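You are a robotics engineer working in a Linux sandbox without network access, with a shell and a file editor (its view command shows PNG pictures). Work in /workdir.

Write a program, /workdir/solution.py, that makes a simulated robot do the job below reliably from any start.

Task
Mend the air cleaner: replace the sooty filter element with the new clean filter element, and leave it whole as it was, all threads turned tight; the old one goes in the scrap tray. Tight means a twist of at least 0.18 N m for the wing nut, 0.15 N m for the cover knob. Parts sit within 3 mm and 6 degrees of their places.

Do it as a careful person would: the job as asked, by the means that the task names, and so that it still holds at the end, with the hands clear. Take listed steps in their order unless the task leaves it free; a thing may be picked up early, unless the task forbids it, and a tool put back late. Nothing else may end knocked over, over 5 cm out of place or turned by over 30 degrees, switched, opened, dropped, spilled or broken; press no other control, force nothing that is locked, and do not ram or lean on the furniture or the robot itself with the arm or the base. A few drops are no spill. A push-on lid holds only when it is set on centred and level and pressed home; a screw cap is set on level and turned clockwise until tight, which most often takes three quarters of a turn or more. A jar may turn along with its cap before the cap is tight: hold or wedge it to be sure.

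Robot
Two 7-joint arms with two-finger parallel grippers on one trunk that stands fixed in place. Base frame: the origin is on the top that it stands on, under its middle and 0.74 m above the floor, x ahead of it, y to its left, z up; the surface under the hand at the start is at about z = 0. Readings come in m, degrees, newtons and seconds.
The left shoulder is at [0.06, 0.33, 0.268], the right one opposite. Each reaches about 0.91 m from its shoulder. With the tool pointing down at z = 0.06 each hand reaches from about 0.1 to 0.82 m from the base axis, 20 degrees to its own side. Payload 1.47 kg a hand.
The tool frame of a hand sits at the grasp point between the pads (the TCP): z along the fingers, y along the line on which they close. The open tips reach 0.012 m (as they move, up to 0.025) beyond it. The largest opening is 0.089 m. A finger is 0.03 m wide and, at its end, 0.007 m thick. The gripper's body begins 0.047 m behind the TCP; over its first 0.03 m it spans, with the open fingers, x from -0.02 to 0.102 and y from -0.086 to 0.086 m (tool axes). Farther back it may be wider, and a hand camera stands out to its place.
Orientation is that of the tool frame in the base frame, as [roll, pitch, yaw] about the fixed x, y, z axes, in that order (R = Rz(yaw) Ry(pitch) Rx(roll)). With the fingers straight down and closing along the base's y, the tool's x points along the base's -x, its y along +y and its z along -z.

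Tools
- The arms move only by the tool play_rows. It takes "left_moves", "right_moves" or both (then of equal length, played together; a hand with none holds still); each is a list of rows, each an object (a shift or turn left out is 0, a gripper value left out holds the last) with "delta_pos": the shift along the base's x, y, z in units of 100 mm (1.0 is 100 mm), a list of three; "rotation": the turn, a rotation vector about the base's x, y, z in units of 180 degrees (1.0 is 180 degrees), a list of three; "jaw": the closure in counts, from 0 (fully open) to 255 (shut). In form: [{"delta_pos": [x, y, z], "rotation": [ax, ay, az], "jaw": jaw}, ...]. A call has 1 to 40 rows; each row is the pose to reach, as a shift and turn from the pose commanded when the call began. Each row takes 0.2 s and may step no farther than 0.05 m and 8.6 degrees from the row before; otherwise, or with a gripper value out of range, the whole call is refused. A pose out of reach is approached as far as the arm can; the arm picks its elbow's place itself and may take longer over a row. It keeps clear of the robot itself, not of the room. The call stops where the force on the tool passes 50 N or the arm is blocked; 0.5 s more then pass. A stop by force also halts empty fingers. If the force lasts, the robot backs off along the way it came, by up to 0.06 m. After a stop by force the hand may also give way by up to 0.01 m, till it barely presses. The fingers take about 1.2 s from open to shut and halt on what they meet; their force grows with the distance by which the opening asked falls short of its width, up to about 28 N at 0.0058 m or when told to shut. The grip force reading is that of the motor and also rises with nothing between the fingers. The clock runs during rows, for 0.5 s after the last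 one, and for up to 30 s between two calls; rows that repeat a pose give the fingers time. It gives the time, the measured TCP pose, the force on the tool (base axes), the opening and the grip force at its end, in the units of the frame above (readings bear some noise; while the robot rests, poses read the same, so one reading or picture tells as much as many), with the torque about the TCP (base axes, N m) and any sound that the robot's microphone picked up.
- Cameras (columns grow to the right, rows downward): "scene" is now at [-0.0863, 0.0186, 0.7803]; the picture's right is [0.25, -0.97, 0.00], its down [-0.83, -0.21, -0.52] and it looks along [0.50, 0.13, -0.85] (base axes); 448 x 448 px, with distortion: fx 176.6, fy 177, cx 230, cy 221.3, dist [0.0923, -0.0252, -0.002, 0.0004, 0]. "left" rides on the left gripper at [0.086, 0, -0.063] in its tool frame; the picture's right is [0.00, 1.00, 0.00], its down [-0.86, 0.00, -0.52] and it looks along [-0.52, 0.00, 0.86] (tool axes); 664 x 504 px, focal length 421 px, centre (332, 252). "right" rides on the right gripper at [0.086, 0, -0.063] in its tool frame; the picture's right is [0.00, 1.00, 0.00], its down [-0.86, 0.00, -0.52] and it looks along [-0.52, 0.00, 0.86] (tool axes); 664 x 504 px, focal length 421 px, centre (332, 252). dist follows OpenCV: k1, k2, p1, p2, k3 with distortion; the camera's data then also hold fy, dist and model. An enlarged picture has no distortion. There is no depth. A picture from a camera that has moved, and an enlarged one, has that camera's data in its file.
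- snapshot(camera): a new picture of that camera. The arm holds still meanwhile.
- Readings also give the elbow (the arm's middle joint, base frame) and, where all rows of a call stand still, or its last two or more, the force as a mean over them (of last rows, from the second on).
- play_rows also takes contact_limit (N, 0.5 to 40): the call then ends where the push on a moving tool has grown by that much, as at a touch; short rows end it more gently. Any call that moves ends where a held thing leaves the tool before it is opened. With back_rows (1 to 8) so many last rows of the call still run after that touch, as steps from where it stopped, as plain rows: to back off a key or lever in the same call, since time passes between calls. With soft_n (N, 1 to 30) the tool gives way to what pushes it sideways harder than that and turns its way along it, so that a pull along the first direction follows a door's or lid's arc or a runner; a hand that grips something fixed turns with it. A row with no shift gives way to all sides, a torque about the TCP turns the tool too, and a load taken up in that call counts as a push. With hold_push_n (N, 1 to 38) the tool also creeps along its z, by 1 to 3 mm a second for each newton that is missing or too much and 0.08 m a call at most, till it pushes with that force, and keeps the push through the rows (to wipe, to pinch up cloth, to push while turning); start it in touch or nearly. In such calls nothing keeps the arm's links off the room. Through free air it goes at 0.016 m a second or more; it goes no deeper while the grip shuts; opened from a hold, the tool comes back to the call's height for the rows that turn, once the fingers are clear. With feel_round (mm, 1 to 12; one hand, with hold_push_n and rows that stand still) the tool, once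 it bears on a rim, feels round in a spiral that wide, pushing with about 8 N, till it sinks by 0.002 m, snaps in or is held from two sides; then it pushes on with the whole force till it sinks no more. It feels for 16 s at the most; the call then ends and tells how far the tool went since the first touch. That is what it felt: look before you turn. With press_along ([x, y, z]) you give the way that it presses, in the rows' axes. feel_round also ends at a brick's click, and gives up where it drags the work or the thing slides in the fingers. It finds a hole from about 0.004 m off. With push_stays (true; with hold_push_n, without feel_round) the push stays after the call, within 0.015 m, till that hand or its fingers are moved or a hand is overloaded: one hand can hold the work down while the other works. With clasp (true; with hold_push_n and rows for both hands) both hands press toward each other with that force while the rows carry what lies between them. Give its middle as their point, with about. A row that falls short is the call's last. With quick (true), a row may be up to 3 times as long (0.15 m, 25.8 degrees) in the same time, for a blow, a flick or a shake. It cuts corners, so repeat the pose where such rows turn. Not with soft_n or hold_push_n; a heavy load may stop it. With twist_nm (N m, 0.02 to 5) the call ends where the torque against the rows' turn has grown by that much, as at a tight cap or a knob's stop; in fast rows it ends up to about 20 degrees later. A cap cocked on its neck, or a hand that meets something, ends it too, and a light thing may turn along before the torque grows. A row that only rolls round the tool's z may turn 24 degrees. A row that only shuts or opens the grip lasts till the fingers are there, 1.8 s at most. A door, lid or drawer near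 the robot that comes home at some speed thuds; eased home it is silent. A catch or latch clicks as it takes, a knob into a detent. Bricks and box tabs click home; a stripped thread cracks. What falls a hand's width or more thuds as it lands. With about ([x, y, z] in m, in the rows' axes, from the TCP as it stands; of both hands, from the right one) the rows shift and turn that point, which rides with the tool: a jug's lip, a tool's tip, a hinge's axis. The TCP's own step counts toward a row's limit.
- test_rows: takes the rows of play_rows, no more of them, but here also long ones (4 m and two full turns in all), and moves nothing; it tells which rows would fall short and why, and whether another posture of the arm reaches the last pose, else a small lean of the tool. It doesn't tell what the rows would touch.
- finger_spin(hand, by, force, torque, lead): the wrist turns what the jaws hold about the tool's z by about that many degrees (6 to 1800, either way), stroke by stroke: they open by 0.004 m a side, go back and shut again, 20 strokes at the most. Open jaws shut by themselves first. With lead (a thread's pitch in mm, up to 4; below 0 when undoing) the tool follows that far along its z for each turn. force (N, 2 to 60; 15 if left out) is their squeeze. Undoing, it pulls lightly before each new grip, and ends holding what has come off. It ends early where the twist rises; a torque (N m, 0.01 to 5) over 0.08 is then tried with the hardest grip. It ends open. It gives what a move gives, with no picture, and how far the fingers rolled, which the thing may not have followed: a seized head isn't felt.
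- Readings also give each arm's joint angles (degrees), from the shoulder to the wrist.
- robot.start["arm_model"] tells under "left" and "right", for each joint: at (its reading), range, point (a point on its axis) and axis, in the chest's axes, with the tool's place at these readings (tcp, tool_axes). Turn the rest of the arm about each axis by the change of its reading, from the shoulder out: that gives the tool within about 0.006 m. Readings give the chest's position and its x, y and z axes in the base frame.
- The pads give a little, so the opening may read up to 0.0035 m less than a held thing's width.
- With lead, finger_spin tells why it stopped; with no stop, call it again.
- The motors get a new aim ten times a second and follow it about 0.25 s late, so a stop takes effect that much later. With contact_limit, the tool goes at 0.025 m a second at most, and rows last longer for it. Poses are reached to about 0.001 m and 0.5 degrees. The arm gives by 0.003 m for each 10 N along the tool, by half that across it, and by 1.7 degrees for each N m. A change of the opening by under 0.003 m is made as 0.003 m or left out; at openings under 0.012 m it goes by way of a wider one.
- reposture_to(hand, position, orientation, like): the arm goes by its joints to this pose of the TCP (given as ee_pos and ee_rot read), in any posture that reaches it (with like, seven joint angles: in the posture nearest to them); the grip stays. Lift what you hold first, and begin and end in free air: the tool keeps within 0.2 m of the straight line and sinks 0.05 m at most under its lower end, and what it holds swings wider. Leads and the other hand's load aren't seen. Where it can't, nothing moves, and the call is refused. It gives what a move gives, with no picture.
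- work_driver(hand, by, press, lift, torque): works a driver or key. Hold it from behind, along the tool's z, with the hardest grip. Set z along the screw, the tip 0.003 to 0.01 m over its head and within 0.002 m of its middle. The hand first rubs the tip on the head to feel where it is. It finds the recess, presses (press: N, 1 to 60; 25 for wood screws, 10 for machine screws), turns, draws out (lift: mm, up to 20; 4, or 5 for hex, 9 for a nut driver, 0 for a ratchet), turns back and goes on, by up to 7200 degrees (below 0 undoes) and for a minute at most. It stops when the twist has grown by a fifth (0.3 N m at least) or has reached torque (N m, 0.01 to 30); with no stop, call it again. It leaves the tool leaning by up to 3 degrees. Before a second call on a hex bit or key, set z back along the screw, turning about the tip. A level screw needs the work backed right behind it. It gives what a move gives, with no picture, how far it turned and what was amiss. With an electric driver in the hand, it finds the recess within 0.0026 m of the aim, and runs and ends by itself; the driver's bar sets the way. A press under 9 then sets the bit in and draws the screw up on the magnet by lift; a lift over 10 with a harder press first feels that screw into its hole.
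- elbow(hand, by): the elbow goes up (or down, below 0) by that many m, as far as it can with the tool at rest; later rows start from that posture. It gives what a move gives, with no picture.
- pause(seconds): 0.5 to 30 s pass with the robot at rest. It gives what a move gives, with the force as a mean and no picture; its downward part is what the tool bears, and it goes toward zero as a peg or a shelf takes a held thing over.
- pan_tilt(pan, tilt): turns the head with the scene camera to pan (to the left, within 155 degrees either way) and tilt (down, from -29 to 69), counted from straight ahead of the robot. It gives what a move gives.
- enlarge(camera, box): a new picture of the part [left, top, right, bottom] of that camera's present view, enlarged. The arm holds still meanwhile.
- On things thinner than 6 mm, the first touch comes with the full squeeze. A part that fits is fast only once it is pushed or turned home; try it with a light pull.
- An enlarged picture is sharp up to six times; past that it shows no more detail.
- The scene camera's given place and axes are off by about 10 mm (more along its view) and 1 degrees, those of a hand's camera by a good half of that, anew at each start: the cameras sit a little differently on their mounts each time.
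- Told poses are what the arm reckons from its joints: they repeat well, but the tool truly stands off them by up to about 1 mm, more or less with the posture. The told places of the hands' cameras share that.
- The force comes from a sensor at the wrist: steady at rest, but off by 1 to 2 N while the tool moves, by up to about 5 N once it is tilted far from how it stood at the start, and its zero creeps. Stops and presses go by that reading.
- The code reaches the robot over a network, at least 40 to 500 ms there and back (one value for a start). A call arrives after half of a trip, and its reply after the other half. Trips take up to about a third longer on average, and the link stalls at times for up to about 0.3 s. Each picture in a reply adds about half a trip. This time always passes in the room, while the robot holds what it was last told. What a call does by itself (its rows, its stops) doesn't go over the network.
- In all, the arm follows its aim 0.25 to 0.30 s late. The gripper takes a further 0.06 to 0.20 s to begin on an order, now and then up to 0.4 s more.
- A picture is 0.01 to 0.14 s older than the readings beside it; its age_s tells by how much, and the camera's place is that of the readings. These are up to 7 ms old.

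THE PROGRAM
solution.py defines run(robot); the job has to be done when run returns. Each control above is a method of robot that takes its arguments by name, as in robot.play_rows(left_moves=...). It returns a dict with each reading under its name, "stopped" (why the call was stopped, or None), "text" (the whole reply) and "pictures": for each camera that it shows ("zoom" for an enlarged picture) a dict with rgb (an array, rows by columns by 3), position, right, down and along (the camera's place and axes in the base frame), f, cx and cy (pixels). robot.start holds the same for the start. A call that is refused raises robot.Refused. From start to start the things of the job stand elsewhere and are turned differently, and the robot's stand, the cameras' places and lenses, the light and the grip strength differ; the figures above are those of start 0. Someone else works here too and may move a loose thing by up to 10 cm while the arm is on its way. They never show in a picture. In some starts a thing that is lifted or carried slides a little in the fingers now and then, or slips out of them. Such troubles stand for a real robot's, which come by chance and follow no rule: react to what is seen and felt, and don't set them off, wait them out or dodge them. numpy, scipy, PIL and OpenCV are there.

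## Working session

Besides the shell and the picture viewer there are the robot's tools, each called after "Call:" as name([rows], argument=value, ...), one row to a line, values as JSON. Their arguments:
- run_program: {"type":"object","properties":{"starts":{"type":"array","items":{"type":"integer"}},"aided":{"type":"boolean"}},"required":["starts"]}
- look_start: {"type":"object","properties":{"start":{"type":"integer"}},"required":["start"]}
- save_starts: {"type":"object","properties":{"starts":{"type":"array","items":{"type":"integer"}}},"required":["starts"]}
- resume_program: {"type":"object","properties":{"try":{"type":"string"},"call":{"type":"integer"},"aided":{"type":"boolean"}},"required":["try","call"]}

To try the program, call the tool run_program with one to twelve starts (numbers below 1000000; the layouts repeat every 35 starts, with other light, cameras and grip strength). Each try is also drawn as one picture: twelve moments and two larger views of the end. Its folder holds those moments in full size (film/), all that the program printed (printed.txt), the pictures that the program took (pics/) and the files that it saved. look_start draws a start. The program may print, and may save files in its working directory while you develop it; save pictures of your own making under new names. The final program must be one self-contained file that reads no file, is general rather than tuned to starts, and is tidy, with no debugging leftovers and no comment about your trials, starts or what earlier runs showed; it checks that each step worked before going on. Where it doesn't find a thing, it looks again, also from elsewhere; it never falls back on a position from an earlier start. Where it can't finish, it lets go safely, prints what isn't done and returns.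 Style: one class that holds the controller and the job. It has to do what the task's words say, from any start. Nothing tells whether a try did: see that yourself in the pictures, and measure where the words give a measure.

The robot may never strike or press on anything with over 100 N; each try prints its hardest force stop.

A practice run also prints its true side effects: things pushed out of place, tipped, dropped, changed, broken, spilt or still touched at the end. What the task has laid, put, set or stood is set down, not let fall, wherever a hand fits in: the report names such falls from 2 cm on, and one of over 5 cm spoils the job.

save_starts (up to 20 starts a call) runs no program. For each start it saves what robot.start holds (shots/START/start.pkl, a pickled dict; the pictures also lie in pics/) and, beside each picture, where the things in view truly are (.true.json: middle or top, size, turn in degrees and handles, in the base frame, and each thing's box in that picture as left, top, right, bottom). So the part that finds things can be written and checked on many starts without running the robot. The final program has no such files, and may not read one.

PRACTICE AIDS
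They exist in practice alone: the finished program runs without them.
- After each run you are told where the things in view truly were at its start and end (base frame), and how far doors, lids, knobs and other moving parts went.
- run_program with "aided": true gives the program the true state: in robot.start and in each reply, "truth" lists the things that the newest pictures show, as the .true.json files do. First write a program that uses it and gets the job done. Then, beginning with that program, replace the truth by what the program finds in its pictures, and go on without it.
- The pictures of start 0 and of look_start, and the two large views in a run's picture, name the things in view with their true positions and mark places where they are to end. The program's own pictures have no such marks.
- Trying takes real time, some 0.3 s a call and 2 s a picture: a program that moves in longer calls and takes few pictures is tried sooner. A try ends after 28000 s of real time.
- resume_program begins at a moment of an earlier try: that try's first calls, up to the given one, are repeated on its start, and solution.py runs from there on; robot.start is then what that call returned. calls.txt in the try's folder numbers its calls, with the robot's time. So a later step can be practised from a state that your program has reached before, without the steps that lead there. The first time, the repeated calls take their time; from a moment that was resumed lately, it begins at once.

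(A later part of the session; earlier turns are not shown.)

```bash
cd /workdir; cat src/50_fallen.py
```

```text
    # ------------------------------------------------------------------ lost and fallen parts

    def fallen(self, pose):
        return self.tilt_of(pose) > TOPPLED

    def lowest(self, name, pose):
        return self.apply(pose, self.shape(name)[2])[:, 2].min()

    def find_slipped(self, hand):
        """Open the jaws that have lost their load, and look for it."""
        name, held = self.loads[hand]
        self.aim[hand] = self.tool(hand)
        self.things[name] = self.upright(self.aim[hand] @ held)
        self.let_go(hand, self.spans[hand] + 0.016, self.station(hand)[2] + 0.04)
        self.find(hand, name)

    def find(self, hand, name):
        """Look for a thing that isn't where it was: first round about, then all over the table.
        It is likelier to lie near its last place, and where the table was bare."""
        last = self.place_of(name)
        self.forget(name)
        x, y = last[:2, 3]
        views, area = [], (x - 0.3, y - 0.3, x + 0.3, y + 0.3)
        odds = 0.7 + 0.3 * self.ramp(self.leeway(name) + PARTS[name]["size"][0] / 2, 0, 0.015)
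        odds *= 1 - 0.25 * self.ramp(self.distances(last), 0.1, 0.5)
        off_stud = np.inf if name == "tray" else np.linalg.norm(self.things["cleaner"][:2, 3] - (x, y))
        if off_stud < 0.01 and self.inspect(hand, name, self.seat_of(name, 0)):
            return
        for stage in range(2 + len(OUTLOOKS) * (not self.holder())):
            if stage < 2:
                views += self.look_from_above(hand, last, 0.26 + 0.12 * stage, views)
            else:
                views += self.outlooks(OUTLOOKS[stage - 2])
                area = WORK_AREA
            for enough in (0.9, 0.4) if stage else (0.9,):
                pose, score = self.search(name, views, area, odds=odds)
                if score > enough * PARTS[name]["score"]:
                    if name == "tray":
                        self.things[name] = pose
                    if name == "tray" or self.inspect(hand, name, pose):
                        return
                    odds *= self.distances(pose) > 0.04
            if 0.01 <= off_stud < 0.12 and not stage and self.inspect(hand, name, self.seat_of(name, 0)):
                return
        raise RuntimeError(f"the {name} is not to be found")

    def inspect(self, hand, name, place):
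        """Look closely at a place from two sides and note how a part lies there; tell whether it
        is there at all."""
        height = max(0.09 + 0.7 * PARTS[name]["size"][0], 0.25 * (place[2, 3] > ALOFT))
        for looker in (hand, self.other(hand)):
            self.take_turn(looker)
            if views := self.look_from_above(looker, place, height, []):
                break
        else:
            return False
        views += self.look_from_above(looker, place, height, views)
        pose, merit = self.make_out(name, views, place)
        if merit < SURE:
            return False
        if not self.fallen(pose) and np.linalg.norm(pose[:2, 3] - self.things["cleaner"][:2, 3]) < 0.006:
            self.note_mounted(name, pose)
        else:
            self.things[name] = pose if self.fallen(pose) else self.upright(pose, pose[2, 3])
        return True

    def guesses(self, name, views, place):
        """Poses in which a part may lie near a place, each with the frame in which it is to be
        fitted, the reach of that fit, and how likely it is."""
        part = PARTS[name]
        turn, height = 120 if "twist" in part else 12, part["size"][2]
        for pose, likely in ((place, 1.4), (place @ self.frame(z=height, roll=180), 1.2)):
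            yield pose, pose, (0.011, 0.011, 0.005, min(turn, part["period"] / 2), 0, 0), likely
        for roll in (0, 180, *part["lies"]):
            for pose in self.outline_fits(name, views, place, roll)[:2]:
                base = self.frame(*self.apply(pose, (0, 0, height / 2)), self.yaw_of(pose))
                yield pose, base, (0.005, 0.005, 0.003, turn, 0, 6), 1.2
        for pose in self.outline_fits(name, views, place):
            yield pose, pose, (0.003, 0.003, 0.003, min(turn, 30), 8, 8), 1.0
        if place[2, 3] > ALOFT and "twist" not in part:
            for heading, tilt in itertools.product(range(0, 360, 90), (15, 40)):
                hooked = self.upright(place, STUD_TOP) @ self.frame(yaw=heading, pitch=tilt)
                yield (hooked @ self.frame(z=-height / 2, yaw=-heading), hooked,
                       (0.015, 0.01, 0.012, 6, 13, 0), 1.0)

    def weigh(self, name, views, place, guess, base, reach, likely):
        """Fit a guess. Returns its weight, which is greatest if it explains many edges without
        sinking into the table, its merit and its pose."""
        (around, ignore), lie = self.surroundings(name, guess), np.linalg.inv(base) @ guess
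        base, merit = self.measure(views, [(name, lie)], base, reach, around, ignore)
        pose = base @ lie
        near = np.linalg.norm(pose[:2, 3] - place[:2, 3]) < 0.04 + PARTS[name]["size"][0] / 2
        if not near or not self.coloured_like(name, views, pose):
            return 0.0, 0.0, place
        edges = sum(len(self.shown_edges(view, self.free_range(view, ignore), [(name, lie)],
                                         base, around)[0]) for view in views)
        return likely * edges * merit ** 3 * self.ramp(self.lowest(name, pose), -0.009, -0.002), merit, pose

    def make_out(self, name, views, place):
        """The pose of a part that may lie anyhow near a place, and its merit."""
        fits = [self.weigh(name, views, place, *guess) for guess in self.guesses(name, views, place)]
        for _ in range(2):
            pose = max(fits, key=lambda fit: fit[0])[2]
            fits.append(self.weigh(name, views, place, pose, pose, (0.003, 0.003, 0.003, 5, 12, 12), 1.0))
        _, merit, pose = max(fits, key=lambda fit: fit[0])
        return self.frame(z=max(0, -self.lowest(name, pose))) @ pose, merit

    @staticmethod
    def patches(view, name):
        """How far each pixel is from the colours of a part, and the slope of that distance."""
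        if name not in view:
            colours = {ring[0] for ring in PARTS[name]["colours"]} - {"around"}
            own = (sum(view["colours"][colour] for colour in colours) > 0.5).astype(np.uint8)
            own = cv2.morphologyEx(own, cv2.MORPH_CLOSE, np.ones((9, 9), np.uint8))
            gaps = cv2.distanceTransform(1 - own, cv2.DIST_L2, 5)
            view[name] = np.dstack([gaps, *np.gradient(gaps)[::-1]])
        return view[name]

    def coloured_like(self, name, views, pose):
        """Whether the views show a part's colours at this pose. Only the new element is yellow."""
        cloud, (around, ignore) = self.apply(pose, self.shape(name)[2]), self.surroundings(name, pose)
        samples = []
        for view in views:
            pixels = self.project(view, cloud[None])
            seen = self.in_sight(view, self.free_range(view, ignore), cloud[None], pixels)
            seen &= ~self.hidden(cloud, self.eye(view)[:3, 3], around)
            maps = np.dstack([self.patches(view, name)[..., 0] < 3, view["colours"]["yellow"],
                              view["colours"][PARTS[name]["colours"][0][0]]]).astype(np.float32)
            samples.extend(cv2.remap(maps, pixels, None, cv2.INTER_LINEAR)[seen])
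        if len(samples) < 0.35 * len(views) * len(cloud):
            return False
        own, yellow, main = np.mean(samples, axis=0)
        clean = yellow > 0.13 and PARTS[name] is ELEMENT
        return own > 0.8 and main > 0.25 and clean == (name == "new element")

    def surroundings(self, name, pose):
        """For a thing on top of the cleaner, the exact shapes to use there, and whose boxes not to."""
        return (self.mounted(), ("cleaner",)) if self.lowest(name, pose) > ALOFT else ([], ())

    def outline_fits(self, name, views, place, roll=None):
        """A few unlike poses in which a part fits inside the patches of its colours. Each comes
        of a random pose near the place, pushed into the patches and out of the table. With a
        roll, the part rests on the table that way and can only slide."""
        cloud, size, count = self.shape(name)[2], PARTS[name]["size"][0], 240 if roll is None else 50
        middle = cloud.mean(axis=0)
        points = cloud[self.random.choice(len(cloud), 150)] - middle
        turns = Rotation.from_quat(self.random.normal(size=(count, 4)))
        centres = self.apply(place, middle + self.random.normal(size=(count, 3)) * (size / 6 + 0.005))
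        free, depths = np.ones(6), [self.free_range(view) for view in views]
        if roll is not None:
            turns = Rotation.from_euler("ZX", self.random.uniform((0, roll), (360, roll), (count, 2)), True)
            centres[:, 2] = place[2, 3] - (turns.as_matrix()[:, 2] @ (cloud - middle).T).min(axis=1)
            free = np.array([1, 1, 0, 0, 0, 1])
        for _ in range(30):
            arms = points @ turns.as_matrix().transpose(0, 2, 1)
            world = arms + centres[:, None]
            sunk = world[..., 2] < 0
            misses, ways, inside = [-world[..., 2] * sunk], [sunk[..., None] * [0, 0, -1]], 0
            for view, depth in zip(views, depths):
                eye, pixels = self.eye(view), self.project(view, world)
                seen = self.in_sight(view, depth, world, pixels)
                found = cv2.remap(self.patches(view, name), pixels, None, cv2.INTER_LINEAR) * seen[..., None]
                local = (world - eye[:3, 3]) @ eye[:3, :3]
                forward = -np.sum(found[..., 1:] * local[..., :2], axis=-1) / local[..., 2]
                misses.append(found[..., 0] * local[..., 2] / view["focal"][0])
                ways.append(np.dstack([found[..., 1:], forward]) @ eye[:3, :3].T)
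                inside += seen.mean(axis=1) / len(views)
            misses = np.hstack(misses)
            rows = np.hstack([np.dstack([way, np.cross(arms, way) * 3 / size]) for way in ways]) * free
            gram = rows.transpose(0, 2, 1) @ rows + 0.7 * np.eye(6)
            steps = -1.3 * np.linalg.solve(gram, rows.transpose(0, 2, 1) @ misses[..., None])[..., 0]
            centres += steps[:, :3]
            turns = Rotation.from_rotvec(steps[:, 3:] * 3 / size) * turns
        scores = 0.2 * inside - np.minimum(misses / (0.03 * size), 1).sum(axis=1) / len(points)
        axes, poses = turns.as_matrix(), []
        while len(poses) < 5 and np.isfinite(scores.max()):
            best = scores.argmax()
            poses.append(self.frame(*centres[best], *turns[best].as_euler("ZYX", degrees=True))
                         @ self.frame(*-middle))
            scores[axes[:, :, 2] @ axes[best, :, 2] > 0.9] = -np.inf
        return poses

    def drag(self, name):
        """Press lightly on a part that can't be gripped where it lies, and slide it into the open."""
        pose = self.things.pop(name)
        leeway, cloud = self.leeway(name), self.apply(pose, self.shape(name)[2])
        self.things[name], top = pose, cloud.mean(axis=0)
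        apart = np.linalg.norm(cloud[:, :2] - top[:2], axis=1)
        top[2] = cloud[apart < apart.min() + 0.012, 2].max()
        pulls = [0.08 * self.frame(yaw=yaw)[:3, 0] for yaw in range(0, 360, 20)]
        pull = max(pulls, key=lambda pull: self.at(leeway - 0.05 * self.brink,
                                                   [top + pull / 2, top + pull]).sum())
        tips = [self.station_at(self.tool_frame((*top, yaw, lean)) @ self.frame(z=-self.tip_reach(0)))
                for yaw, lean in itertools.product(range(0, 360, 30), (0, -20, 20, -40))]
        shifts = np.array([0, 0, 1, 1])[:, None] * np.append(pull, np.zeros(3))
        paths = np.array(tips)[:, None] + shifts + np.array([0.05, 0.01, 0.01, 0.05])[:, None] * UP
        hand = min(SIDE, key=lambda hand: self.effort(hand, paths, 0.0, (name,)))
        self.take_turn(hand)
        self.set_jaws(hand, 0.0)
        k = self.approach(hand, paths, ignore=(name,), prices=np.abs(paths[:, 0, 4]) / 12)
        if k is None:
            return
        self.move_to_height(hand, max(tips[k][2] - 0.01, 0.028), step=0.003, contact_limit=3)
        here = self.station(hand)
        self.play(hand, self.line(here, here + shifts[-1], 0.008), hold_push_n=4, press_along=[0, 0, -1])
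        self.move_to_height(hand, here[2] + 0.05)
        self.set_jaws(hand, PARTS[name]["opening"])
        self.things[name] = self.frame(*pull) @ pose
        self.find(hand, name)

    def headroom(self, name, grip, span, downs, steepest=STEEPEST):
        """For each direction in a part's frame that might point down, how far the hand, shut or
        opened a little, stays over the part's lowest point."""
        balls = np.vstack([self.hand_balls(width) for width in (span, span + 0.016)])
        radii = balls[:, 3] + 0.015 * (balls[:, 2] < -0.05)
        room = ((downs @ self.shape(name)[2].T).max(axis=1)
                - (downs @ self.apply(grip, balls[:, :3]).T + radii).max(axis=1))
        return np.where(downs @ grip[:3, 2] > np.cos(np.radians(steepest)), room, -1)

    def rightest(self, name, grip, span):
        """The most upright pose in which a hand with this grip can rest a part on the table."""
        tilts, headings = np.radians(np.mgrid[0:181:6, 0:360:15]).reshape(2, -1)
        axes = np.stack([np.cos(headings), np.sin(headings), 0 * headings], axis=1)
        turns = Rotation.from_rotvec(axes * tilts[:, None]).as_matrix()
        room = self.headroom(name, grip, span, -turns[:, 2])
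        pose = np.eye(4)
        pose[:3, :3] = turns[np.argmin(tilts - room + 1e3 * np.maximum(0, -0.003 - room))]
        cloud = self.apply(pose, self.shape(name)[2])
        return self.frame(*-cloud[:, :2].mean(axis=0), -cloud[:, 2].min()) @ pose

    def pinches(self, name, pose):
        """The grips with which a fallen part can be taken, priced by how well they right it."""
        cloud, down, grips = self.shape(name)[2], -pose[2, :3], []
        steepest = STEEPEST / 2 if ALOFT < self.lowest(name, pose) < 0.12 else STEEPEST
        for (yaw, roll), lean in itertools.product(JAW_LINES, range(0, 360, 15)):
            facing = self.frame(*cloud.mean(axis=0), yaw, 0, roll) @ self.frame(pitch=lean)
            if facing[:3, 2] @ down < np.cos(np.radians(steepest)):
                continue
            for place, span, price in self.pinch_places(self.apply(np.linalg.inv(facing), cloud)):
                ways = [facing @ self.frame(*place, side) for side in (0, 180)]
                ways = [way for way in ways if self.headroom(name, way, span, down[None])[0] > 0.0015]
                for way in ways:
                    tilt = self.tilt_of(self.rightest(name, way, span))
                    tips_back = tilt > 87 and not PARTS[name]["lies"]
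                    grips.append(Grip(way, span, span + 0.016, price + tilt / 5 + 15 * tips_back
                                      + self.tilt_of(pose @ way @ FLIP) / 30))
                if ways:
                    break
        grips.sort(key=lambda grip: grip.price)
        return grips[:48]

    @staticmethod
    def pinch_places(cloud):
        """Where jaws that close along y and point along z get a firm hold of a cloud of points:
        the grasp point, the span and a price, best first."""
        squares = np.round(cloud[:, ::2] / 0.002).astype(int) + 50
        faces = np.full((2, 100, 100), -1, np.float32)
        for face, side in zip(faces, (1, -1)):
            np.maximum.at(face, tuple(squares.T), side * cloud[:, 1])

        def most(values, across, behind, ahead):
            window = np.ones((2 * across + 1, behind + ahead + 1), np.uint8)
            return cv2.dilate(values, window, anchor=(behind, across))

        high, low = (most(face, 9, 30, 5) for face in faces)
        firm = most(most(faces[0], 1, 1, 1) + most(faces[1], 1, 1, 1), 4, 8, 0)
        x, z = (np.mgrid[0:100, 0:100] - 50) * 0.002
        prices = 1500 * np.maximum(0, high + low - firm - 0.001) + 100 * np.hypot(x, z)
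        fits = (high + low < OPEN - 0.016) & (high + low > 0.002) & (z - PADS - 0.04 < cloud[:, 2].min())
        order = [k for k in np.argsort(prices, axis=None)[:400] if fits.flat[k] and prices.flat[k] < 12]
        return [((x.flat[k], (high - low).flat[k] / 2, z.flat[k] - PADS), float((high + low).flat[k]),
                 prices.flat[k]) for k in order]
```

```bash
cd /workdir; cat src/00_head.py src/05_parts.py src/10_init.py src/20_motion.py
```

```text
"""Mend the air cleaner: take it apart, swap the filter element and build it up again.

Lengths are in metres and angles in degrees, joint angles in radians. A "station" is a pose of a
hand: x, y, z, yaw, lean (about the line on which the jaws close) and roll; with neither lean nor
roll it points straight down.
"""
import contextlib
import itertools
import re
from collections import Counter, namedtuple

import cv2
import numpy as np
from scipy.optimize import least_squares
from scipy.spatial.transform import Rotation

SIDE = {"left": 1, "right": -1}
OPEN = 0.0888
SAFE_Z = 0.37
AMPLE = 0.025
SCANT = 0.002
BATCH = 2000
FLIP = np.diag([1.0, -1.0, -1.0, 1.0])
# A way to take a part: the tool's pose in the part's frame, the part's breadth there, the opening
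# of the jaws, and how much it is disliked.
Grip = namedtuple("Grip", "pose span opening price")

# The right arm with its forearm folded down, as rows of balls: link, first and last centre as
# seen from the shoulder, radius, count. The left arm is its mirror image.
ARM_BALLS = (
    (0, (0, 0, -0.19), (0, 0, -0.11), 0.063, 3),
    (0, (0, 0, -0.235), (0, 0, -0.235), 0.075, 1),
    (0, (-0.065, 0, -0.235), (-0.065, 0, -0.235), 0.04, 1),
    (1, (0, 0, -0.07), (0, -0.01, 0), 0.064, 3),
    (2, (0, 0.08, -0.005), (0, 0.08, 0.095), 0.061, 3),
    (2, (0, 0.035, 0.12), (0, 0, 0.16), 0.052, 2),
    (3, (0, 0, 0.22), (0.0525, 0, 0.293), 0.054, 3),
    (4, (0.0525, -0.07, 0.293), (0.125, -0.065, 0.205), 0.05, 3),
    (4, (0.13, -0.02, 0.19), (0.13, 0, 0.14), 0.048, 2),
    (5, (0.13, 0, 0.09), (0.13, -0.06, 0.015), 0.04, 3),
    (5, (0.13, -0.055, -0.0495), (0.13, -0.055, -0.0495), 0.044, 1),
    (6, (0.13, 0.005, -0.0495), (0.206, 0, -0.04), 0.046, 3),
    (6, (0.206, 0, -0.085), (0.206, 0, -0.125), 0.043, 2),
)
# The gripper's body and camera in the tool frame: centre and radius.
HAND_BALLS = (
    (0, 0.025, -0.075, 0.032), (0, -0.025, -0.075, 0.032), (0, 0.02, -0.12, 0.039),
    (0, -0.02, -0.12, 0.039), (0.094, 0, -0.08, 0.021), (0.06, 0, -0.11, 0.015),
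    (-0.038, 0, -0.1, 0.025),
)
# The camera mast as rounded boxes: centre, half sizes, rounding, lean about y.
MAST = (
    ((0, 0, 0.03), (0, 0, 0.03), 0.053, 0), ((-0.027, 0, 0.092), (0.09, 0.021, 0.003), 0.008, 0),
    ((-0.088, 0, 0.395), (0, 0, 0.31), 0.024, -14.7), ((-0.15, 0, 0.81), (0, 0, 0.02), 0.1, 0),
)
# The joint angles that are preferred, and the price per radian of straying from each.
WORKING = np.radians([0, -10, 0, 115, 0, 70, 0]), np.array([0, 0, 0.5, 0, 0.5, 0, 0.25])
RESTING = np.radians([-135, 14, 100, 85, 0, 100, 0]), np.array([6, 12, 0, 0, 0, 0, 0.25])

# What the things look like, each in a frame under its middle with x along its length.
#   size:    length, breadth and height
#   boxes:   rounded boxes that the arms keep clear of, where the size alone is too coarse
#   solids:  bodies lofted through level oval rings (height, half length, half breadth,
#            squareness); some have a hole, six lobes, ragged edges or a pose of their own
#   colours: ovals on which a colour is expected: colour, height, half length, half breadth,
#            squareness and optionally a shift along y
#   score:   how well the colours have to match
#   period:  the turn after which it looks the same
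# and how the loose ones are handled.
#   seat:    height of its foot on the cleaner
#   grip:    height of the grasp point over its foot
#   deeper:  how much lower that is when it is taken off the table
#   span:    its breadth between the jaws, which open to "opening" for it
#   soft:    whether the jaws have to stop short so as not to crush it
#   yaws:    the turns of the hand, against the part's own, with which it can be taken
#   slack:   how far off its middle it may be taken
#   play:    how far it can turn between the shut jaws
#   lies:    the rolls, besides upright and upside down, in which it can come to rest
#   twist:   the torque, in N m, to which its thread is tightened
ELEMENT = {
    "size": (0.1, 0.052, 0.048),
    "solids": ({"rings": ((0, 0.0497, 0.0262, 2.7), (0.004, 0.0497, 0.0262, 2.7))},
               {"rings": ((0.004, 0.042, 0.018, 2.7), (0.044, 0.042, 0.018, 2.7)), "ragged": True},
               {"rings": ((0.0439, 0.0437, 0.0202, 2.7), (0.0486, 0.0424, 0.0187, 2.7)),
                "hole": (0.0299, 0.0109, 2.7)}),
    "colours": (("dark", 0.047, 0.04, 0.016, 2.7), ("dark", 0.004, 0.045, 0.021, 2.7),
                ("around", 0.0, 0.06, 0.036, 2.7), ("around", 0.047, 0.054, 0.03, 2.7)),
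    "score": 0.44, "period": 180, "lies": (99,),
    "seat": 0.078, "grip": 0.056, "span": 0.04, "opening": 0.058, "yaws": (0, 180), "slack": 0.031}
WING = ((-0.0018, 0.0078, 0.0046, 3), (0.0018, 0.0078, 0.0046, 3))
PARTS = {
    "cleaner": {
        "size": (0.17, 0.11, 0.187),
        "boxes": (((0, 0, 0.003), (0.085, 0.055, 0.003), 0.0, 0),
                  ((0, 0, 0.04), (0.05, 0.025, 0.033), 0.015, 0),
                  ((0, 0, 0.12), (0, 0, 0.052), 0.006, 0)),
        "solids": ({"rings": ((0.0055, 0.0847, 0.0548, 60),)},
                   *({"rings": ((0.0092, 0.0042, 0.0042, 2),), "at": (x, y)}
                     for x in (0.0727, -0.0727) for y in (0.0428, -0.0428)),
                   {"rings": ((0.0764, 0.0639, 0.04, 2.7),)},
                   {"rings": ((0.0846, 0.0639, 0.04, 2.7),), "hole": (0.062, 0.0381, 2.7)},
                   {"rings": ((0.078, 0.0289, 0.0104, 2.7), (0.0847, 0.0265, 0.0082, 2.7))}),
        "colours": (("red", 0.09, 0.052, 0.028, 2.7), ("red", 0.125, 0.052, 0.028, 2.7),
                    ("red", 0.16, 0.022, 0.022, 2), ("base", 0.005, 0.077, 0.048, 9),
                    ("around", 0.0, 0.098, 0.068, 9)),
        "score": 0.3, "period": 180},
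    "leaflet": {
        "size": (0.42, 0.193, 0.265),
        "boxes": (((0, -0.025, 0.132), (0.21, 0.001, 0.15), 0.015, -28),
                  ((0, 0, 0), (0.21, 0.097, 0.003), 0.005, 0),
                  ((0, 0.02, 0.07), (0.13, 0.05, 0.07), 0.005, 0)),
        "solids": ({"rings": ((0, 0.21, 0.15, 60),), "at": (0, -0.025, 0.1325, 0, 0, 62)},),
        "colours": (("paper", 0.002, 0.195, 0.085, 9), ("paper", 0.09, 0.195, 0.001, 9, -0.048),
                    ("paper", 0.18, 0.195, 0.001, 9, 0.0), ("paper", 0.25, 0.195, 0.001, 9, 0.038),
                    ("around", 0.0, 0.235, 0.12, 9)),
        "score": 0.42, "period": 360},
    "next bench": {"size": (0.6, 0.2, 0.27)},
    "tray": {
        "size": (0.16, 0.12, 0.026),
        "boxes": (*(((x, 0, 0.013), (0.001, 0.06, 0.013), 0.0, 0) for x in (0.079, -0.079)),
                  *(((0, y, 0.013), (0.08, 0.001, 0.013), 0.0, 0) for y in (0.059, -0.059))),
        "solids": ({"rings": ((0.002, 0.08, 0.06, 60), (0.026, 0.08, 0.06, 60))},),
        "colours": (("pale", 0.004, 0.06, 0.04, 9), ("pale", 0.02, 0.068, 0.048, 9),
                    ("pale", 0.01, 0.03, 0.02, 2), ("around", 0.0, 0.093, 0.073, 9),
                    ("around", 0.026, 0.093, 0.073, 9)),
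        "score": 0.55, "period": 180},
    "new element": ELEMENT,
    "old element": ELEMENT,
    "sleeve": {
        "size": (0.104, 0.056, 0.041),
        "solids": ({"rings": ((0, 0.052, 0.028, 2.7),), "hole": (0.0463, 0.0224, 2.7)},
                   {"rings": ((0, 0.052, 0.028, 2.7), (0.041, 0.052, 0.028, 2.7)),
                    "hole": (0.0463, 0.0224, 2.7), "ragged": True},
                   {"rings": ((0.041, 0.052, 0.028, 2.7),), "hole": (0.0446, 0.0207, 2.7)}),
        "colours": (("green", 0.04, 0.048, 0.024, 2.7), ("green", 0.01, 0.048, 0.024, 2.7),
                    ("around", 0.0, 0.064, 0.04, 2.7), ("around", 0.04, 0.062, 0.038, 2.7)),
        "score": 0.45, "period": 180, "lies": (90,), "soft": True, "deeper": 0.013,
        "seat": 0.082, "grip": 0.049, "span": 0.056, "opening": 0.075, "yaws": (0, 180)},
    "plate": {
        "size": (0.1, 0.052, 0.013),
        "solids": ({"rings": ((0, 0.05, 0.026, 2.7),)},
                   {"rings": ((-0.0002, 0.004, 0.004, 2),)},
                   {"rings": ((0.0037, 0.05, 0.026, 2.7),)},
                   {"rings": ((0.0037, 0.012, 0.012, 2), (0.013, 0.012, 0.012, 2))}),
        "colours": (("pale", 0.004, 0.044, 0.021, 2.7), ("dark", 0.01, 0.008, 0.008, 2),
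                    ("around", 0.0, 0.06, 0.036, 2.7)),
        "score": 0.45, "period": 180, "lies": (), "play": 20,
        "seat": 0.126, "grip": 0.0305, "span": 0.024, "opening": 0.04, "yaws": range(0, 360, 45)},
    "nut": {
        "size": (0.04, 0.017, 0.02),
        "solids": ({"rings": ((0, 0.0083, 0.0083, 2), (0.0122, 0.007, 0.007, 2)),
                    "hole": (0.0042, 0.0042, 2)},
                   {"rings": WING, "at": (0.0132, 0, 0.0118, 0, -50, 90)},
                   {"rings": WING, "at": (-0.0132, 0, 0.0118, 180, -50, 90)}),
        "colours": (("steel", 0.012, 0.0056, 0.0056, 2), ("steel", 0.014, 0.016, 0.0005, 2),
                    ("around", 0.0, 0.028, 0.02, 2)),
        "score": 0.4, "period": 180, "lies": (96,), "twist": 0.27, "play": 25,
        "seat": 0.139, "grip": 0.028, "span": 0.016, "opening": 0.05, "yaws": (0, 180)},
    "cover": {
        "size": (0.12, 0.072, 0.089),
        "boxes": (((0, 0, 0.03), (0.042, 0.018, 0.015), 0.02, 0),
                  ((0, 0, 0.06), (0.012, 0.012, 0.016), 0.015, 0)),
        "solids": ({"rings": ((0, 0.0596, 0.0357, 2.7), (0.0532, 0.0596, 0.0357, 2.7),
                              (0.0663, 0.0271, 0.0271, 2), (0.086, 0.0262, 0.0262, 2),
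                              (0.089, 0.0246, 0.0246, 2))},),
        "colours": (("red", 0.012, 0.052, 0.028, 2.7), ("red", 0.047, 0.052, 0.028, 2.7),
                    ("red", 0.082, 0.022, 0.022, 2), ("around", 0.0, 0.072, 0.048, 2.7)),
        "score": 0.45, "period": 180, "lies": (90,), "play": 20,
        "seat": 0.078, "grip": 0.092, "span": 0.053, "opening": 0.075, "yaws": range(0, 360, 45)},
    "knob": {
        "size": (0.034, 0.031, 0.02),
        "solids": ({"rings": ((0, 0.008, 0.008, 2),), "hole": (0.003, 0.003, 2)},
                   {"rings": ((0.001, 0.008, 0.008, 2), (0.0077, 0.008, 0.008, 2)), "ragged": True},
                   {"rings": ((0.0077, 0.016, 0.016, 2), (0.0179, 0.016, 0.016, 2),
                              (0.0201, 0.0141, 0.0141, 2)), "lobes": 0.065},),
        "colours": (("dark", 0.018, 0.012, 0.012, 2), ("dark", 0.01, 0.012, 0.012, 2),
                    ("around", 0.014, 0.025, 0.025, 2)),
        "score": 0.45, "period": 60, "lies": (49, 90), "twist": 0.24,
        "seat": 0.167, "grip": 0.0275, "span": 0.0305, "opening": 0.046, "yaws": range(0, 360, 60)},
}
# Stations of the left hand for resting, standing by and surveying; the right hand's mirror them.
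RESTS = ((0.34, 0.64, 0.46, 25), (0.34, 0.64, 0.46, 60))
STANDBY = ((0.38, 0.4, 0.46, 10), (0.45, 0.25, 0.46, -10), (0.3, 0.55, 0.46, 40),
           (0.2, 0.02, 0.44, -60), (0.18, 0.62, 0.44, 60))
OUTLOOKS = (((0.52, 0.14, 0.48, 10), (0.17, 0.0, 0.48, 90)),
            ((0.25, 0.14, 0.48, 0), (0.05, 0.62, 0.46, 90)),
            ((0.4, 0.3, 0.48, 90), (0.35, 0.2, 0.48, -90)))
UPRIGHT = (0,)
LEANS = (0, 20, -20, 40, -40, 60, -60)
STEEPEST = 62
TOPPLED = 12
ALOFT = 0.05
# The lines along which the jaws may close on a fallen part: yaw and roll in the part's frame.
JAW_LINES = (*((yaw, 0) for yaw in range(0, 180, 30)), (0, 90))
UP = np.array([0, 0, 1, 0, 0, 0])
HALF_TURN = np.array([0, 0, 0, 180, 0, 0])
PADS = 0.018
RETREAT = 0.06
DETOUR = 7
# Ways to bring the old element down on the tray's floor: x, y, yaw and tilt.
IN_TRAY = (*((0, 0, yaw, tilt) for yaw in (0, 25, -25, 50, -50) for tilt in (0, 12, -12)),
           *((x, y, 0, 0) for x in (0.018, -0.018) for y in (0.016, -0.016)))
TRAY_FLOOR = 0.004
WORK_AREA = (-0.5, -0.8, 0.8, 0.8)
CELL = 0.01
STUD_TOP = 0.175
CLEAR_Z = 0.212
OVER_STUD = 0.135
LEAD = 0.0008
AS_FOUND = ("old element", "sleeve", "plate", "nut", "cover", "knob")
AS_LEFT = ("new element", *AS_FOUND[1:])
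SURE = 0.4
# How far the cleaner may be off before and after a camera has been calibrated.
COARSE = (0.025, 0.025, 0.014, 16, 1.5, 1.5)
FINE = (0.004, 0.004, 0.003, 1, 0.6, 0.6)


class AirCleanerJob:
    """Controller for both arms, and the job that it does with them."""

    class Slipped(Exception):
        """A load has left the jaws."""

    def __init__(self, robot):
        self.robot = robot
        self.state = dict(robot.start)
        self.random = np.random.default_rng(0)
        self.aim = {hand: self.tool(hand) for hand in SIDE}
        self.arms = {}                      # kinematic model of each arm
        self.lenses = {}                    # where each camera is told to sit on its hand
        self.mounts = {}                    # how it truly sits, as seen from there
        self.sightings = {}                 # what each camera has seen of the cleaner
        self.wood = {}                      # the table's colour in each camera
        self.shapes = {}                    # edges and solids of the parts
        self.bare = None                    # map of the bare table
        self.brink = None                   # map of how easily a dropped part would leave it
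        self.things = {}                    # poses of what stands on the table
        self.stack = {name: self.frame(z=PARTS[name]["seat"]) for name in AS_FOUND}
        self.loads = dict.fromkeys(SIDE)    # what each hand holds: name and pose in the tool frame
        self.spans = dict.fromkeys(SIDE)    # how broad that is between the jaws
        self.grasps = {}                    # the turn of the hand with which a part came off
        self.rests = {}                     # the posture in which each arm last rested
        self.undone = ["old element", *AS_LEFT]
        for hand in SIDE:
            self.build_arm(hand)

    # ------------------------------------------------------------------ geometry

    @staticmethod
    def wrap(angle, period=360.0):
        return (angle + period / 2) % period - period / 2

    @staticmethod
    def frame(x=0.0, y=0.0, z=0.0, yaw=0.0, pitch=0.0, roll=0.0):
        pose = np.eye(4)
        pose[:3, :3] = Rotation.from_euler("xyz", [roll, pitch, yaw], degrees=True).as_matrix()
        pose[:3, 3] = x, y, z
        return pose

    @staticmethod
    def numbers_of(pose):
        """The x, y, z, yaw, pitch and roll of a pose."""
        return np.append(pose[:3, 3], Rotation.from_matrix(pose[:3, :3]).as_euler("ZYX", degrees=True))

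    @staticmethod
    def apply(pose, points):
        return np.asarray(points) @ pose[:3, :3].T + pose[:3, 3]

    @staticmethod
    def yaw_of(pose):
        return float(np.degrees(np.arctan2(pose[1, 0], pose[0, 0])))

    def tool_frame(self, station):
        return self.frame(*station) @ FLIP

    def station_at(self, tool):
        return self.numbers_of(tool @ FLIP)

    @staticmethod
    def plumb(x, y, z, yaw):
        """The station of a hand that points straight down."""
        return np.array([x, y, z, yaw, 0, 0])

    @staticmethod
    def tilt_of(pose):
        return float(np.degrees(np.arccos(np.clip(pose[2, 2], -1, 1))))
< truncated lines 287-454 >
...y].min(axis=1))
        gap = np.minimum(gap, self.ball_gaps(centres[:, far], radii[far],
                                             centres[:, near], radii[near]))
        others, other_radii, _ = self.balls_now(self.other(hand), other_posture)
        return np.minimum(gap, self.ball_gaps(flat, radii[moving], others.astype(np.float32),
                                              other_radii))

    @staticmethod
    def judge(gaps, leaving):
        """The least gap and the cost of each track. An arm may leave a place that is too narrow."""
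        if leaving:
            fading = np.maximum(0, 1 - np.arange(len(gaps)) / 6)[:, None]
            gaps = gaps + fading * np.maximum(0, 3 * SCANT - gaps[0])
        crowding = np.maximum(0, 1 - gaps / AMPLE) ** 2
        return gaps.min(axis=0), 10 * (crowding.mean(axis=0) + crowding.max(axis=0))

    def rehearse(self, hand, postures, paths, tool_balls, ignore=(), other_posture=None,
                 leaving=False):
        """Follow a batch of paths in thought: the last postures, least gaps and costs."""
        track, jerk = [postures], [np.zeros(len(postures))]
        for begin, end in zip(paths.transpose(1, 0, 2), paths.transpose(1, 0, 2)[1:]):
            count = int(np.ceil(np.abs((end - begin) / [0.035, 0.035, 0.04, 20, 9, 9]).max() - 1e-6))
            for share in np.arange(1, count + 1) / max(count, 1):
                for _ in range(2):
                    postures, error = self.step_towards(hand, postures,
                                                        begin + share * (end - begin))
                swing = np.abs(postures - track[-1])[:, :6].max(axis=1)
                jerk.append(np.maximum(swing / 0.55, error / 0.015))
                track.append(postures)
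        gaps = self.clearance(hand, np.concatenate(track), tool_balls, ignore, other_posture)
        gaps = np.minimum(gaps.reshape(len(track), -1), 0.05 * (1 - np.array(jerk)))
        gaps, costs = self.judge(gaps, leaving)
        return postures, gaps, costs + self.exposure(hand, paths)

    def exposure(self, hand, paths):
        """The price of carrying a load on these paths where, if it slipped, it would be lost."""
        if not self.loads[hand]:
            return 0.0
        risks = self.at(self.brink, np.linspace(paths[:, :-1], paths[:, 1:], 8)).mean(axis=0)
        return 15 * np.sum(risks * (0.04 + np.linalg.norm(np.diff(paths[..., :3], axis=1), axis=2)), axis=1)

    # ------------------------------------------------------------------ commands

    def call(self, control, **arguments):
        reply = getattr(self.robot, control)(**arguments)
        if "time" in reply:
            self.state.update(reply)
        if "left the tool" in (reply.get("stopped") or ""):
            self.check_load()
        return reply

    @staticmethod
    def other(hand):
        return "left" if hand == "right" else "right"

    def posture(self, hand):
        return np.radians(self.state[hand + "_joint angles"])

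    def width(self, hand):
        return self.state[hand + "_width"]

    def force(self, hand):
        return np.array(self.state[hand + "_wrist_force"])

    def tool(self, hand):
        roll, pitch, yaw = self.state[hand + "_ee_rot"]
        return self.frame(*self.state[hand + "_ee_pos"], yaw, pitch, roll)

    def station(self, hand):
        """The station that the hand was last sent to."""
        return self.station_at(self.aim[hand])

    def rows(self, hand, steps):
        """A row for each step, which is a station or an opening of the jaws, and the last pose."""
        origin = pose = self.aim[hand]
        rows, last = [], np.zeros(3)
        for step in steps:
            pose = pose if np.isscalar(step) else self.tool_frame(step)
            turn = Rotation.from_matrix(pose[:3, :3] @ origin[:3, :3].T).as_rotvec() / np.pi
            if np.linalg.norm(turn - last) > 1:
                turn *= 1 - 2 / np.linalg.norm(turn)
            last = turn
            rows.append({"delta_pos": (10 * (pose[:3, 3] - origin[:3, 3])).round(6).tolist(),
                         "rotation": turn.round(6).tolist()})
            if np.isscalar(step):
                rows[-1]["jaw"] = int(np.clip(round(255 * (1 - step / OPEN)), 0, 255))
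        return {hand + "_moves": rows}, pose

    def play(self, hand, steps, **options):
        """Go through some steps; tell whether all of them were reached."""
        for first in range(0, len(steps), 40):
            rows, pose = self.rows(hand, steps[first:first + 40])
            reply = self.call("play_rows", **rows, **options)
            if reply["stopped"] or "out of reach" in reply["text"]:
                self.aim[hand] = self.tool(hand)
                return False
            self.aim[hand] = pose
        return True

    def first_fault(self, hand, path):
        """The first leg of a path that the robot says it can't follow, or None."""
        legs = [self.line(begin, end, 0.3, 45) for begin, end in zip(path, path[1:])]
        rows, _ = self.rows(hand, [step for leg in legs for step in leg][:40])
        try:
            fault = re.search(r"fall short: row (\d+)", self.call("test_rows", **rows)["text"])
        except self.robot.Refused:
            return None
        return fault and int(np.searchsorted(np.cumsum([len(leg) for leg in legs]), int(fault[1])))

    @staticmethod
    def line(begin, end, step=0.04, turn=8.0):
        span = np.subtract(end, begin)
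        angle = np.hypot(abs(span[3]) + abs(span[5]), span[4])
        count = int(np.ceil(max(np.linalg.norm(span[:3]) / step, angle / turn, 1)))
        return [begin + span * k / count for k in range(1, count + 1)]

    def move(self, hand, station, step=0.04, **options):
        """Go straight to a station, turning the short way round."""
        here, goal = self.station(hand), np.array(station, float)
        goal[3] = here[3] + self.wrap(goal[3] - here[3])
        return self.play(hand, self.line(here, goal, step), **options)

    def move_to_height(self, hand, z, **options):
        goal = self.station(hand)
        goal[2] = z
        return self.move(hand, goal, **options)

    def set_jaws(self, hand, width):
        self.play(hand, [width])
        return self.width(hand)

    def reposture(self, hand, station, posture):
        """Go to a station in about this posture; tell whether the arm got there."""
        x, y, z, yaw, lean, roll = map(float, station)
        try:
            reply = self.call("reposture_to", hand=hand, position=[x, y, z],
                              orientation=[self.wrap(roll + 180), lean, self.wrap(yaw)],
                              like=np.degrees(posture).tolist())
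        except self.robot.Refused:
            return False
        self.aim[hand] = self.tool(hand) if reply["stopped"] else self.tool_frame(station)
        return not reply["stopped"]

    def swing(self, hand, station, posture, halvings=3):
        """Go to a station by the joints. A wide arc is halved, or the robot would take a detour."""
        sweep = np.linspace(self.posture(hand), posture, 9)
        tools = self.tools(hand, sweep)
        arc = tools[:, :3, 3]
        bulge = np.linalg.norm(arc - np.linspace(arc[0], arc[-1], 9), axis=1).max()
        if halvings and (bulge > 0.17 or arc[:, 2].min() < arc[[0, -1], 2].min() - 0.04):
            return (self.swing(hand, self.station_at(tools[4]), sweep[4], halvings - 1)
                    and self.swing(hand, station, posture, halvings - 1))
        return self.reposture(hand, station, posture)

    # ------------------------------------------------------------------ planning

    def best_postures(self, hand, options, tool_balls, ignore=(), height=0.0, prices=0.0,
                      liking=WORKING, other_posture=None):
        """Postures from which the options can be done, best first: option, posture and cost."""
        tops = options[:, 0].copy()
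        tops[:, 2] = np.maximum(tops[:, 2], height)
        postures, index = self.postures_at(hand, tops, max(24, 240 // len(options)))
        if not len(index):
            return []
        paths = np.concatenate([tops[:, None], options], axis=1)[index]
        _, gaps, costs = self.rehearse(hand, postures, paths, tool_balls, ignore, other_posture)
        costs += np.abs(postures - liking[0]) @ liking[1] + (np.zeros(len(options)) + prices)[index]
        return [(index[k], postures[k], costs[k]) for k in np.argsort(costs) if gaps[k] > SCANT]

    def best_route(self, hand, options, prices, tool_balls, ignore, detours):
        """The best way by rows to one of the options: cost, gap, option and path, whose fifth
        station is the option's first. Each is tried straight, and then come random detours."""
        here = self.station(hand)
        tries = np.arange(4 * len(options) + detours)
        index, goals = tries % len(options), options[tries % len(options)]
        turns = self.wrap(goals[:, 0, 3] - here[3])
        turns -= np.copysign(360, turns) * (tries // len(options) % 2) * (np.abs(turns) > 60)
        goals[..., 3] += (here[3] + turns - goals[:, 0, 3])[:, None]
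        paths = np.linspace(here, goals[:, 0], 3, axis=1)[:, [0, 0, 1, 2, 2]]
        paths[:, 1:4, 2] = paths[..., 2].max(axis=1, keepdims=True)
        paths[:, 1:4, 2] += 0.06 * (tries // len(options) // 2 % 2)[:, None]
        scale = self.random.uniform(size=(detours, 1, 1)) * [0.12, 0.12, 0.08, 50, 0, 0]
        paths[len(paths) - detours:, 1:4] += scale * self.random.normal(size=(detours, 3, 6))
        paths[:, 1:4, 2] = np.maximum(paths[:, 1:4, 2], paths[:, [0, 4], 2].min(axis=1)[:, None])
        postures = np.tile(self.posture(hand), (len(paths), 1))
        postures, gaps, costs = self.rehearse(hand, postures, paths, tool_balls, leaving=True)
        _, end_gaps, end_costs = self.rehearse(hand, postures, goals, tool_balls, ignore)
        legs = np.diff(paths, axis=1)
        costs += np.maximum(np.linalg.norm(legs[..., :3], axis=2) / 0.2,
                            np.abs(legs[..., 3]) / 40).sum(axis=1) / 2
        costs += end_costs + prices[index] + 0.5 * np.abs(postures[:, [2, 4]]).sum(axis=1)
        gaps = np.minimum(gaps, end_gaps)
        best = np.argmin(costs + 1e3 * (gaps < SCANT))
        return costs[best], gaps[best], index[best], np.vstack([paths[best], goals[best, 1:]])

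    def follow(self, hand, path):
        """Go along a route, coming to rest only at its first and last corner."""
        for legs in (path[:2], path[1:4], path[3:5]):
            steps = [step for begin, end in zip(legs, legs[1:]) for step in self.line(begin, end)]
            if np.ptp(legs, axis=0).max() > 1e-3 and not self.play(hand, steps):
                return False
        return True

    def go_by_rows(self, hand, options, tool_balls):
        _, gap, _, path = self.best_route(hand, options, np.zeros(len(options)), tool_balls, (), 100)
        return gap > SCANT and self.follow(hand, path)

    def change_posture(self, hand, choices, options, tool_balls, height):
        """Go by the joints, above everything on the table, to one of the chosen postures."""
        here = self.station(hand)
        if here[2] < height - 0.01:
            tops = np.array([[self.plumb(here[0] + x, here[1] + y, height, here[3])]
                             for x, y in itertools.product((0, 0.09, -0.09), repeat=2)])
            if not self.go_by_rows(hand, tops, tool_balls):
                return False
        choices = choices[:80]
        start, goals = self.posture(hand), np.array([posture for _, posture, _ in choices])
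        sweeps = np.linspace(start, goals, 25)
        gaps = self.clearance(hand, sweeps.reshape(-1, 7), tool_balls).reshape(sweeps.shape[:2])
        gaps, costs = self.judge(gaps, True)
        costs += [cost for _, _, cost in choices] + 0.5 * np.abs(goals - start).sum(axis=1)
        costs += 3 * (np.abs(goals[:, 1]) < 0.14)
        arcs = self.tools(hand, sweeps[::3].reshape(-1, 7))[:, :3, 3].reshape(-1, len(goals), 3)
        costs += self.exposure(hand, arcs.transpose(1, 0, 2))
        for k in [k for k in np.argsort(costs) if gaps[k] > SCANT][:4]:
            goal = options[choices[k][0], 0].copy()
            goal[2] = max(goal[2], height)
            if self.swing(hand, goal, goals[k]):
                return True
            if np.abs(self.posture(hand) - start).max() > 0.05:
                break
        return False

    def approach(self, hand, options, width=None, ignore=(), prices=0.0):
        """Take the hand to the first station of one of the options, each a short path that it has
        to be able to follow from there. Returns the option's number, or None."""
        options = np.array(options, float)
        prices, load = np.zeros(len(options)) + prices, self.loads[hand]
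        tool_balls = self.hand_balls(self.width(hand) if width is None else width, load)
        height = SAFE_Z + (max(0.0, load[1][2, 3] - 0.025) if load else 0.0)
        changes, blocked = 0, False
        for _ in range(7):
            for detours in (0, 300):
                cost, gap, k, path = self.best_route(hand, options, prices, tool_balls, ignore, detours)
                enough = 0.6 * AMPLE if np.ptp(path[:5, :3], axis=0).max() > 0.01 else 2 * SCANT
                poor = blocked or gap < enough or prices[k] > prices.min() + 6
                poor = poor or not detours and np.any(self.exposure(hand, path[None, :5]) > 4)
                if not poor:
                    break
            if changes < 3 and (gap < SCANT or blocked or poor and not changes):
                choices = self.best_postures(hand, options, tool_balls, ignore, height, prices)
                if choices and (gap < SCANT or choices[0][2] + 7 * (not blocked) < cost):
                    changes, blocked = changes + 1, False
                    if not self.change_posture(hand, choices, options, tool_balls, height):
                        self.swing_to(hand, self.mirrored(hand, STANDBY))
                    continue
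            if gap < SCANT:
                return None
            fault = self.first_fault(hand, path) if gap < AMPLE else None
            if fault is None and self.follow(hand, path):
                return k
            blocked = True
            prices[k] += 8 if fault is not None and fault > 3 else 2
        return None

    def swing_to(self, hand, stations, liking=WORKING):
        """Take a hand to one of some high stations, in a roomy posture."""
        options = np.array(stations, float)[:, None]
        tool_balls = self.hand_balls(self.width(hand), self.loads[hand])
        choices = self.best_postures(hand, options, tool_balls, liking=liking)
        if choices and self.change_posture(hand, choices, options, tool_balls, SAFE_Z):
            return True
        if not self.go_by_rows(hand, options, tool_balls):
            return False
        if choices:
            self.change_posture(hand, choices, options, tool_balls, SAFE_Z)
        return True
```

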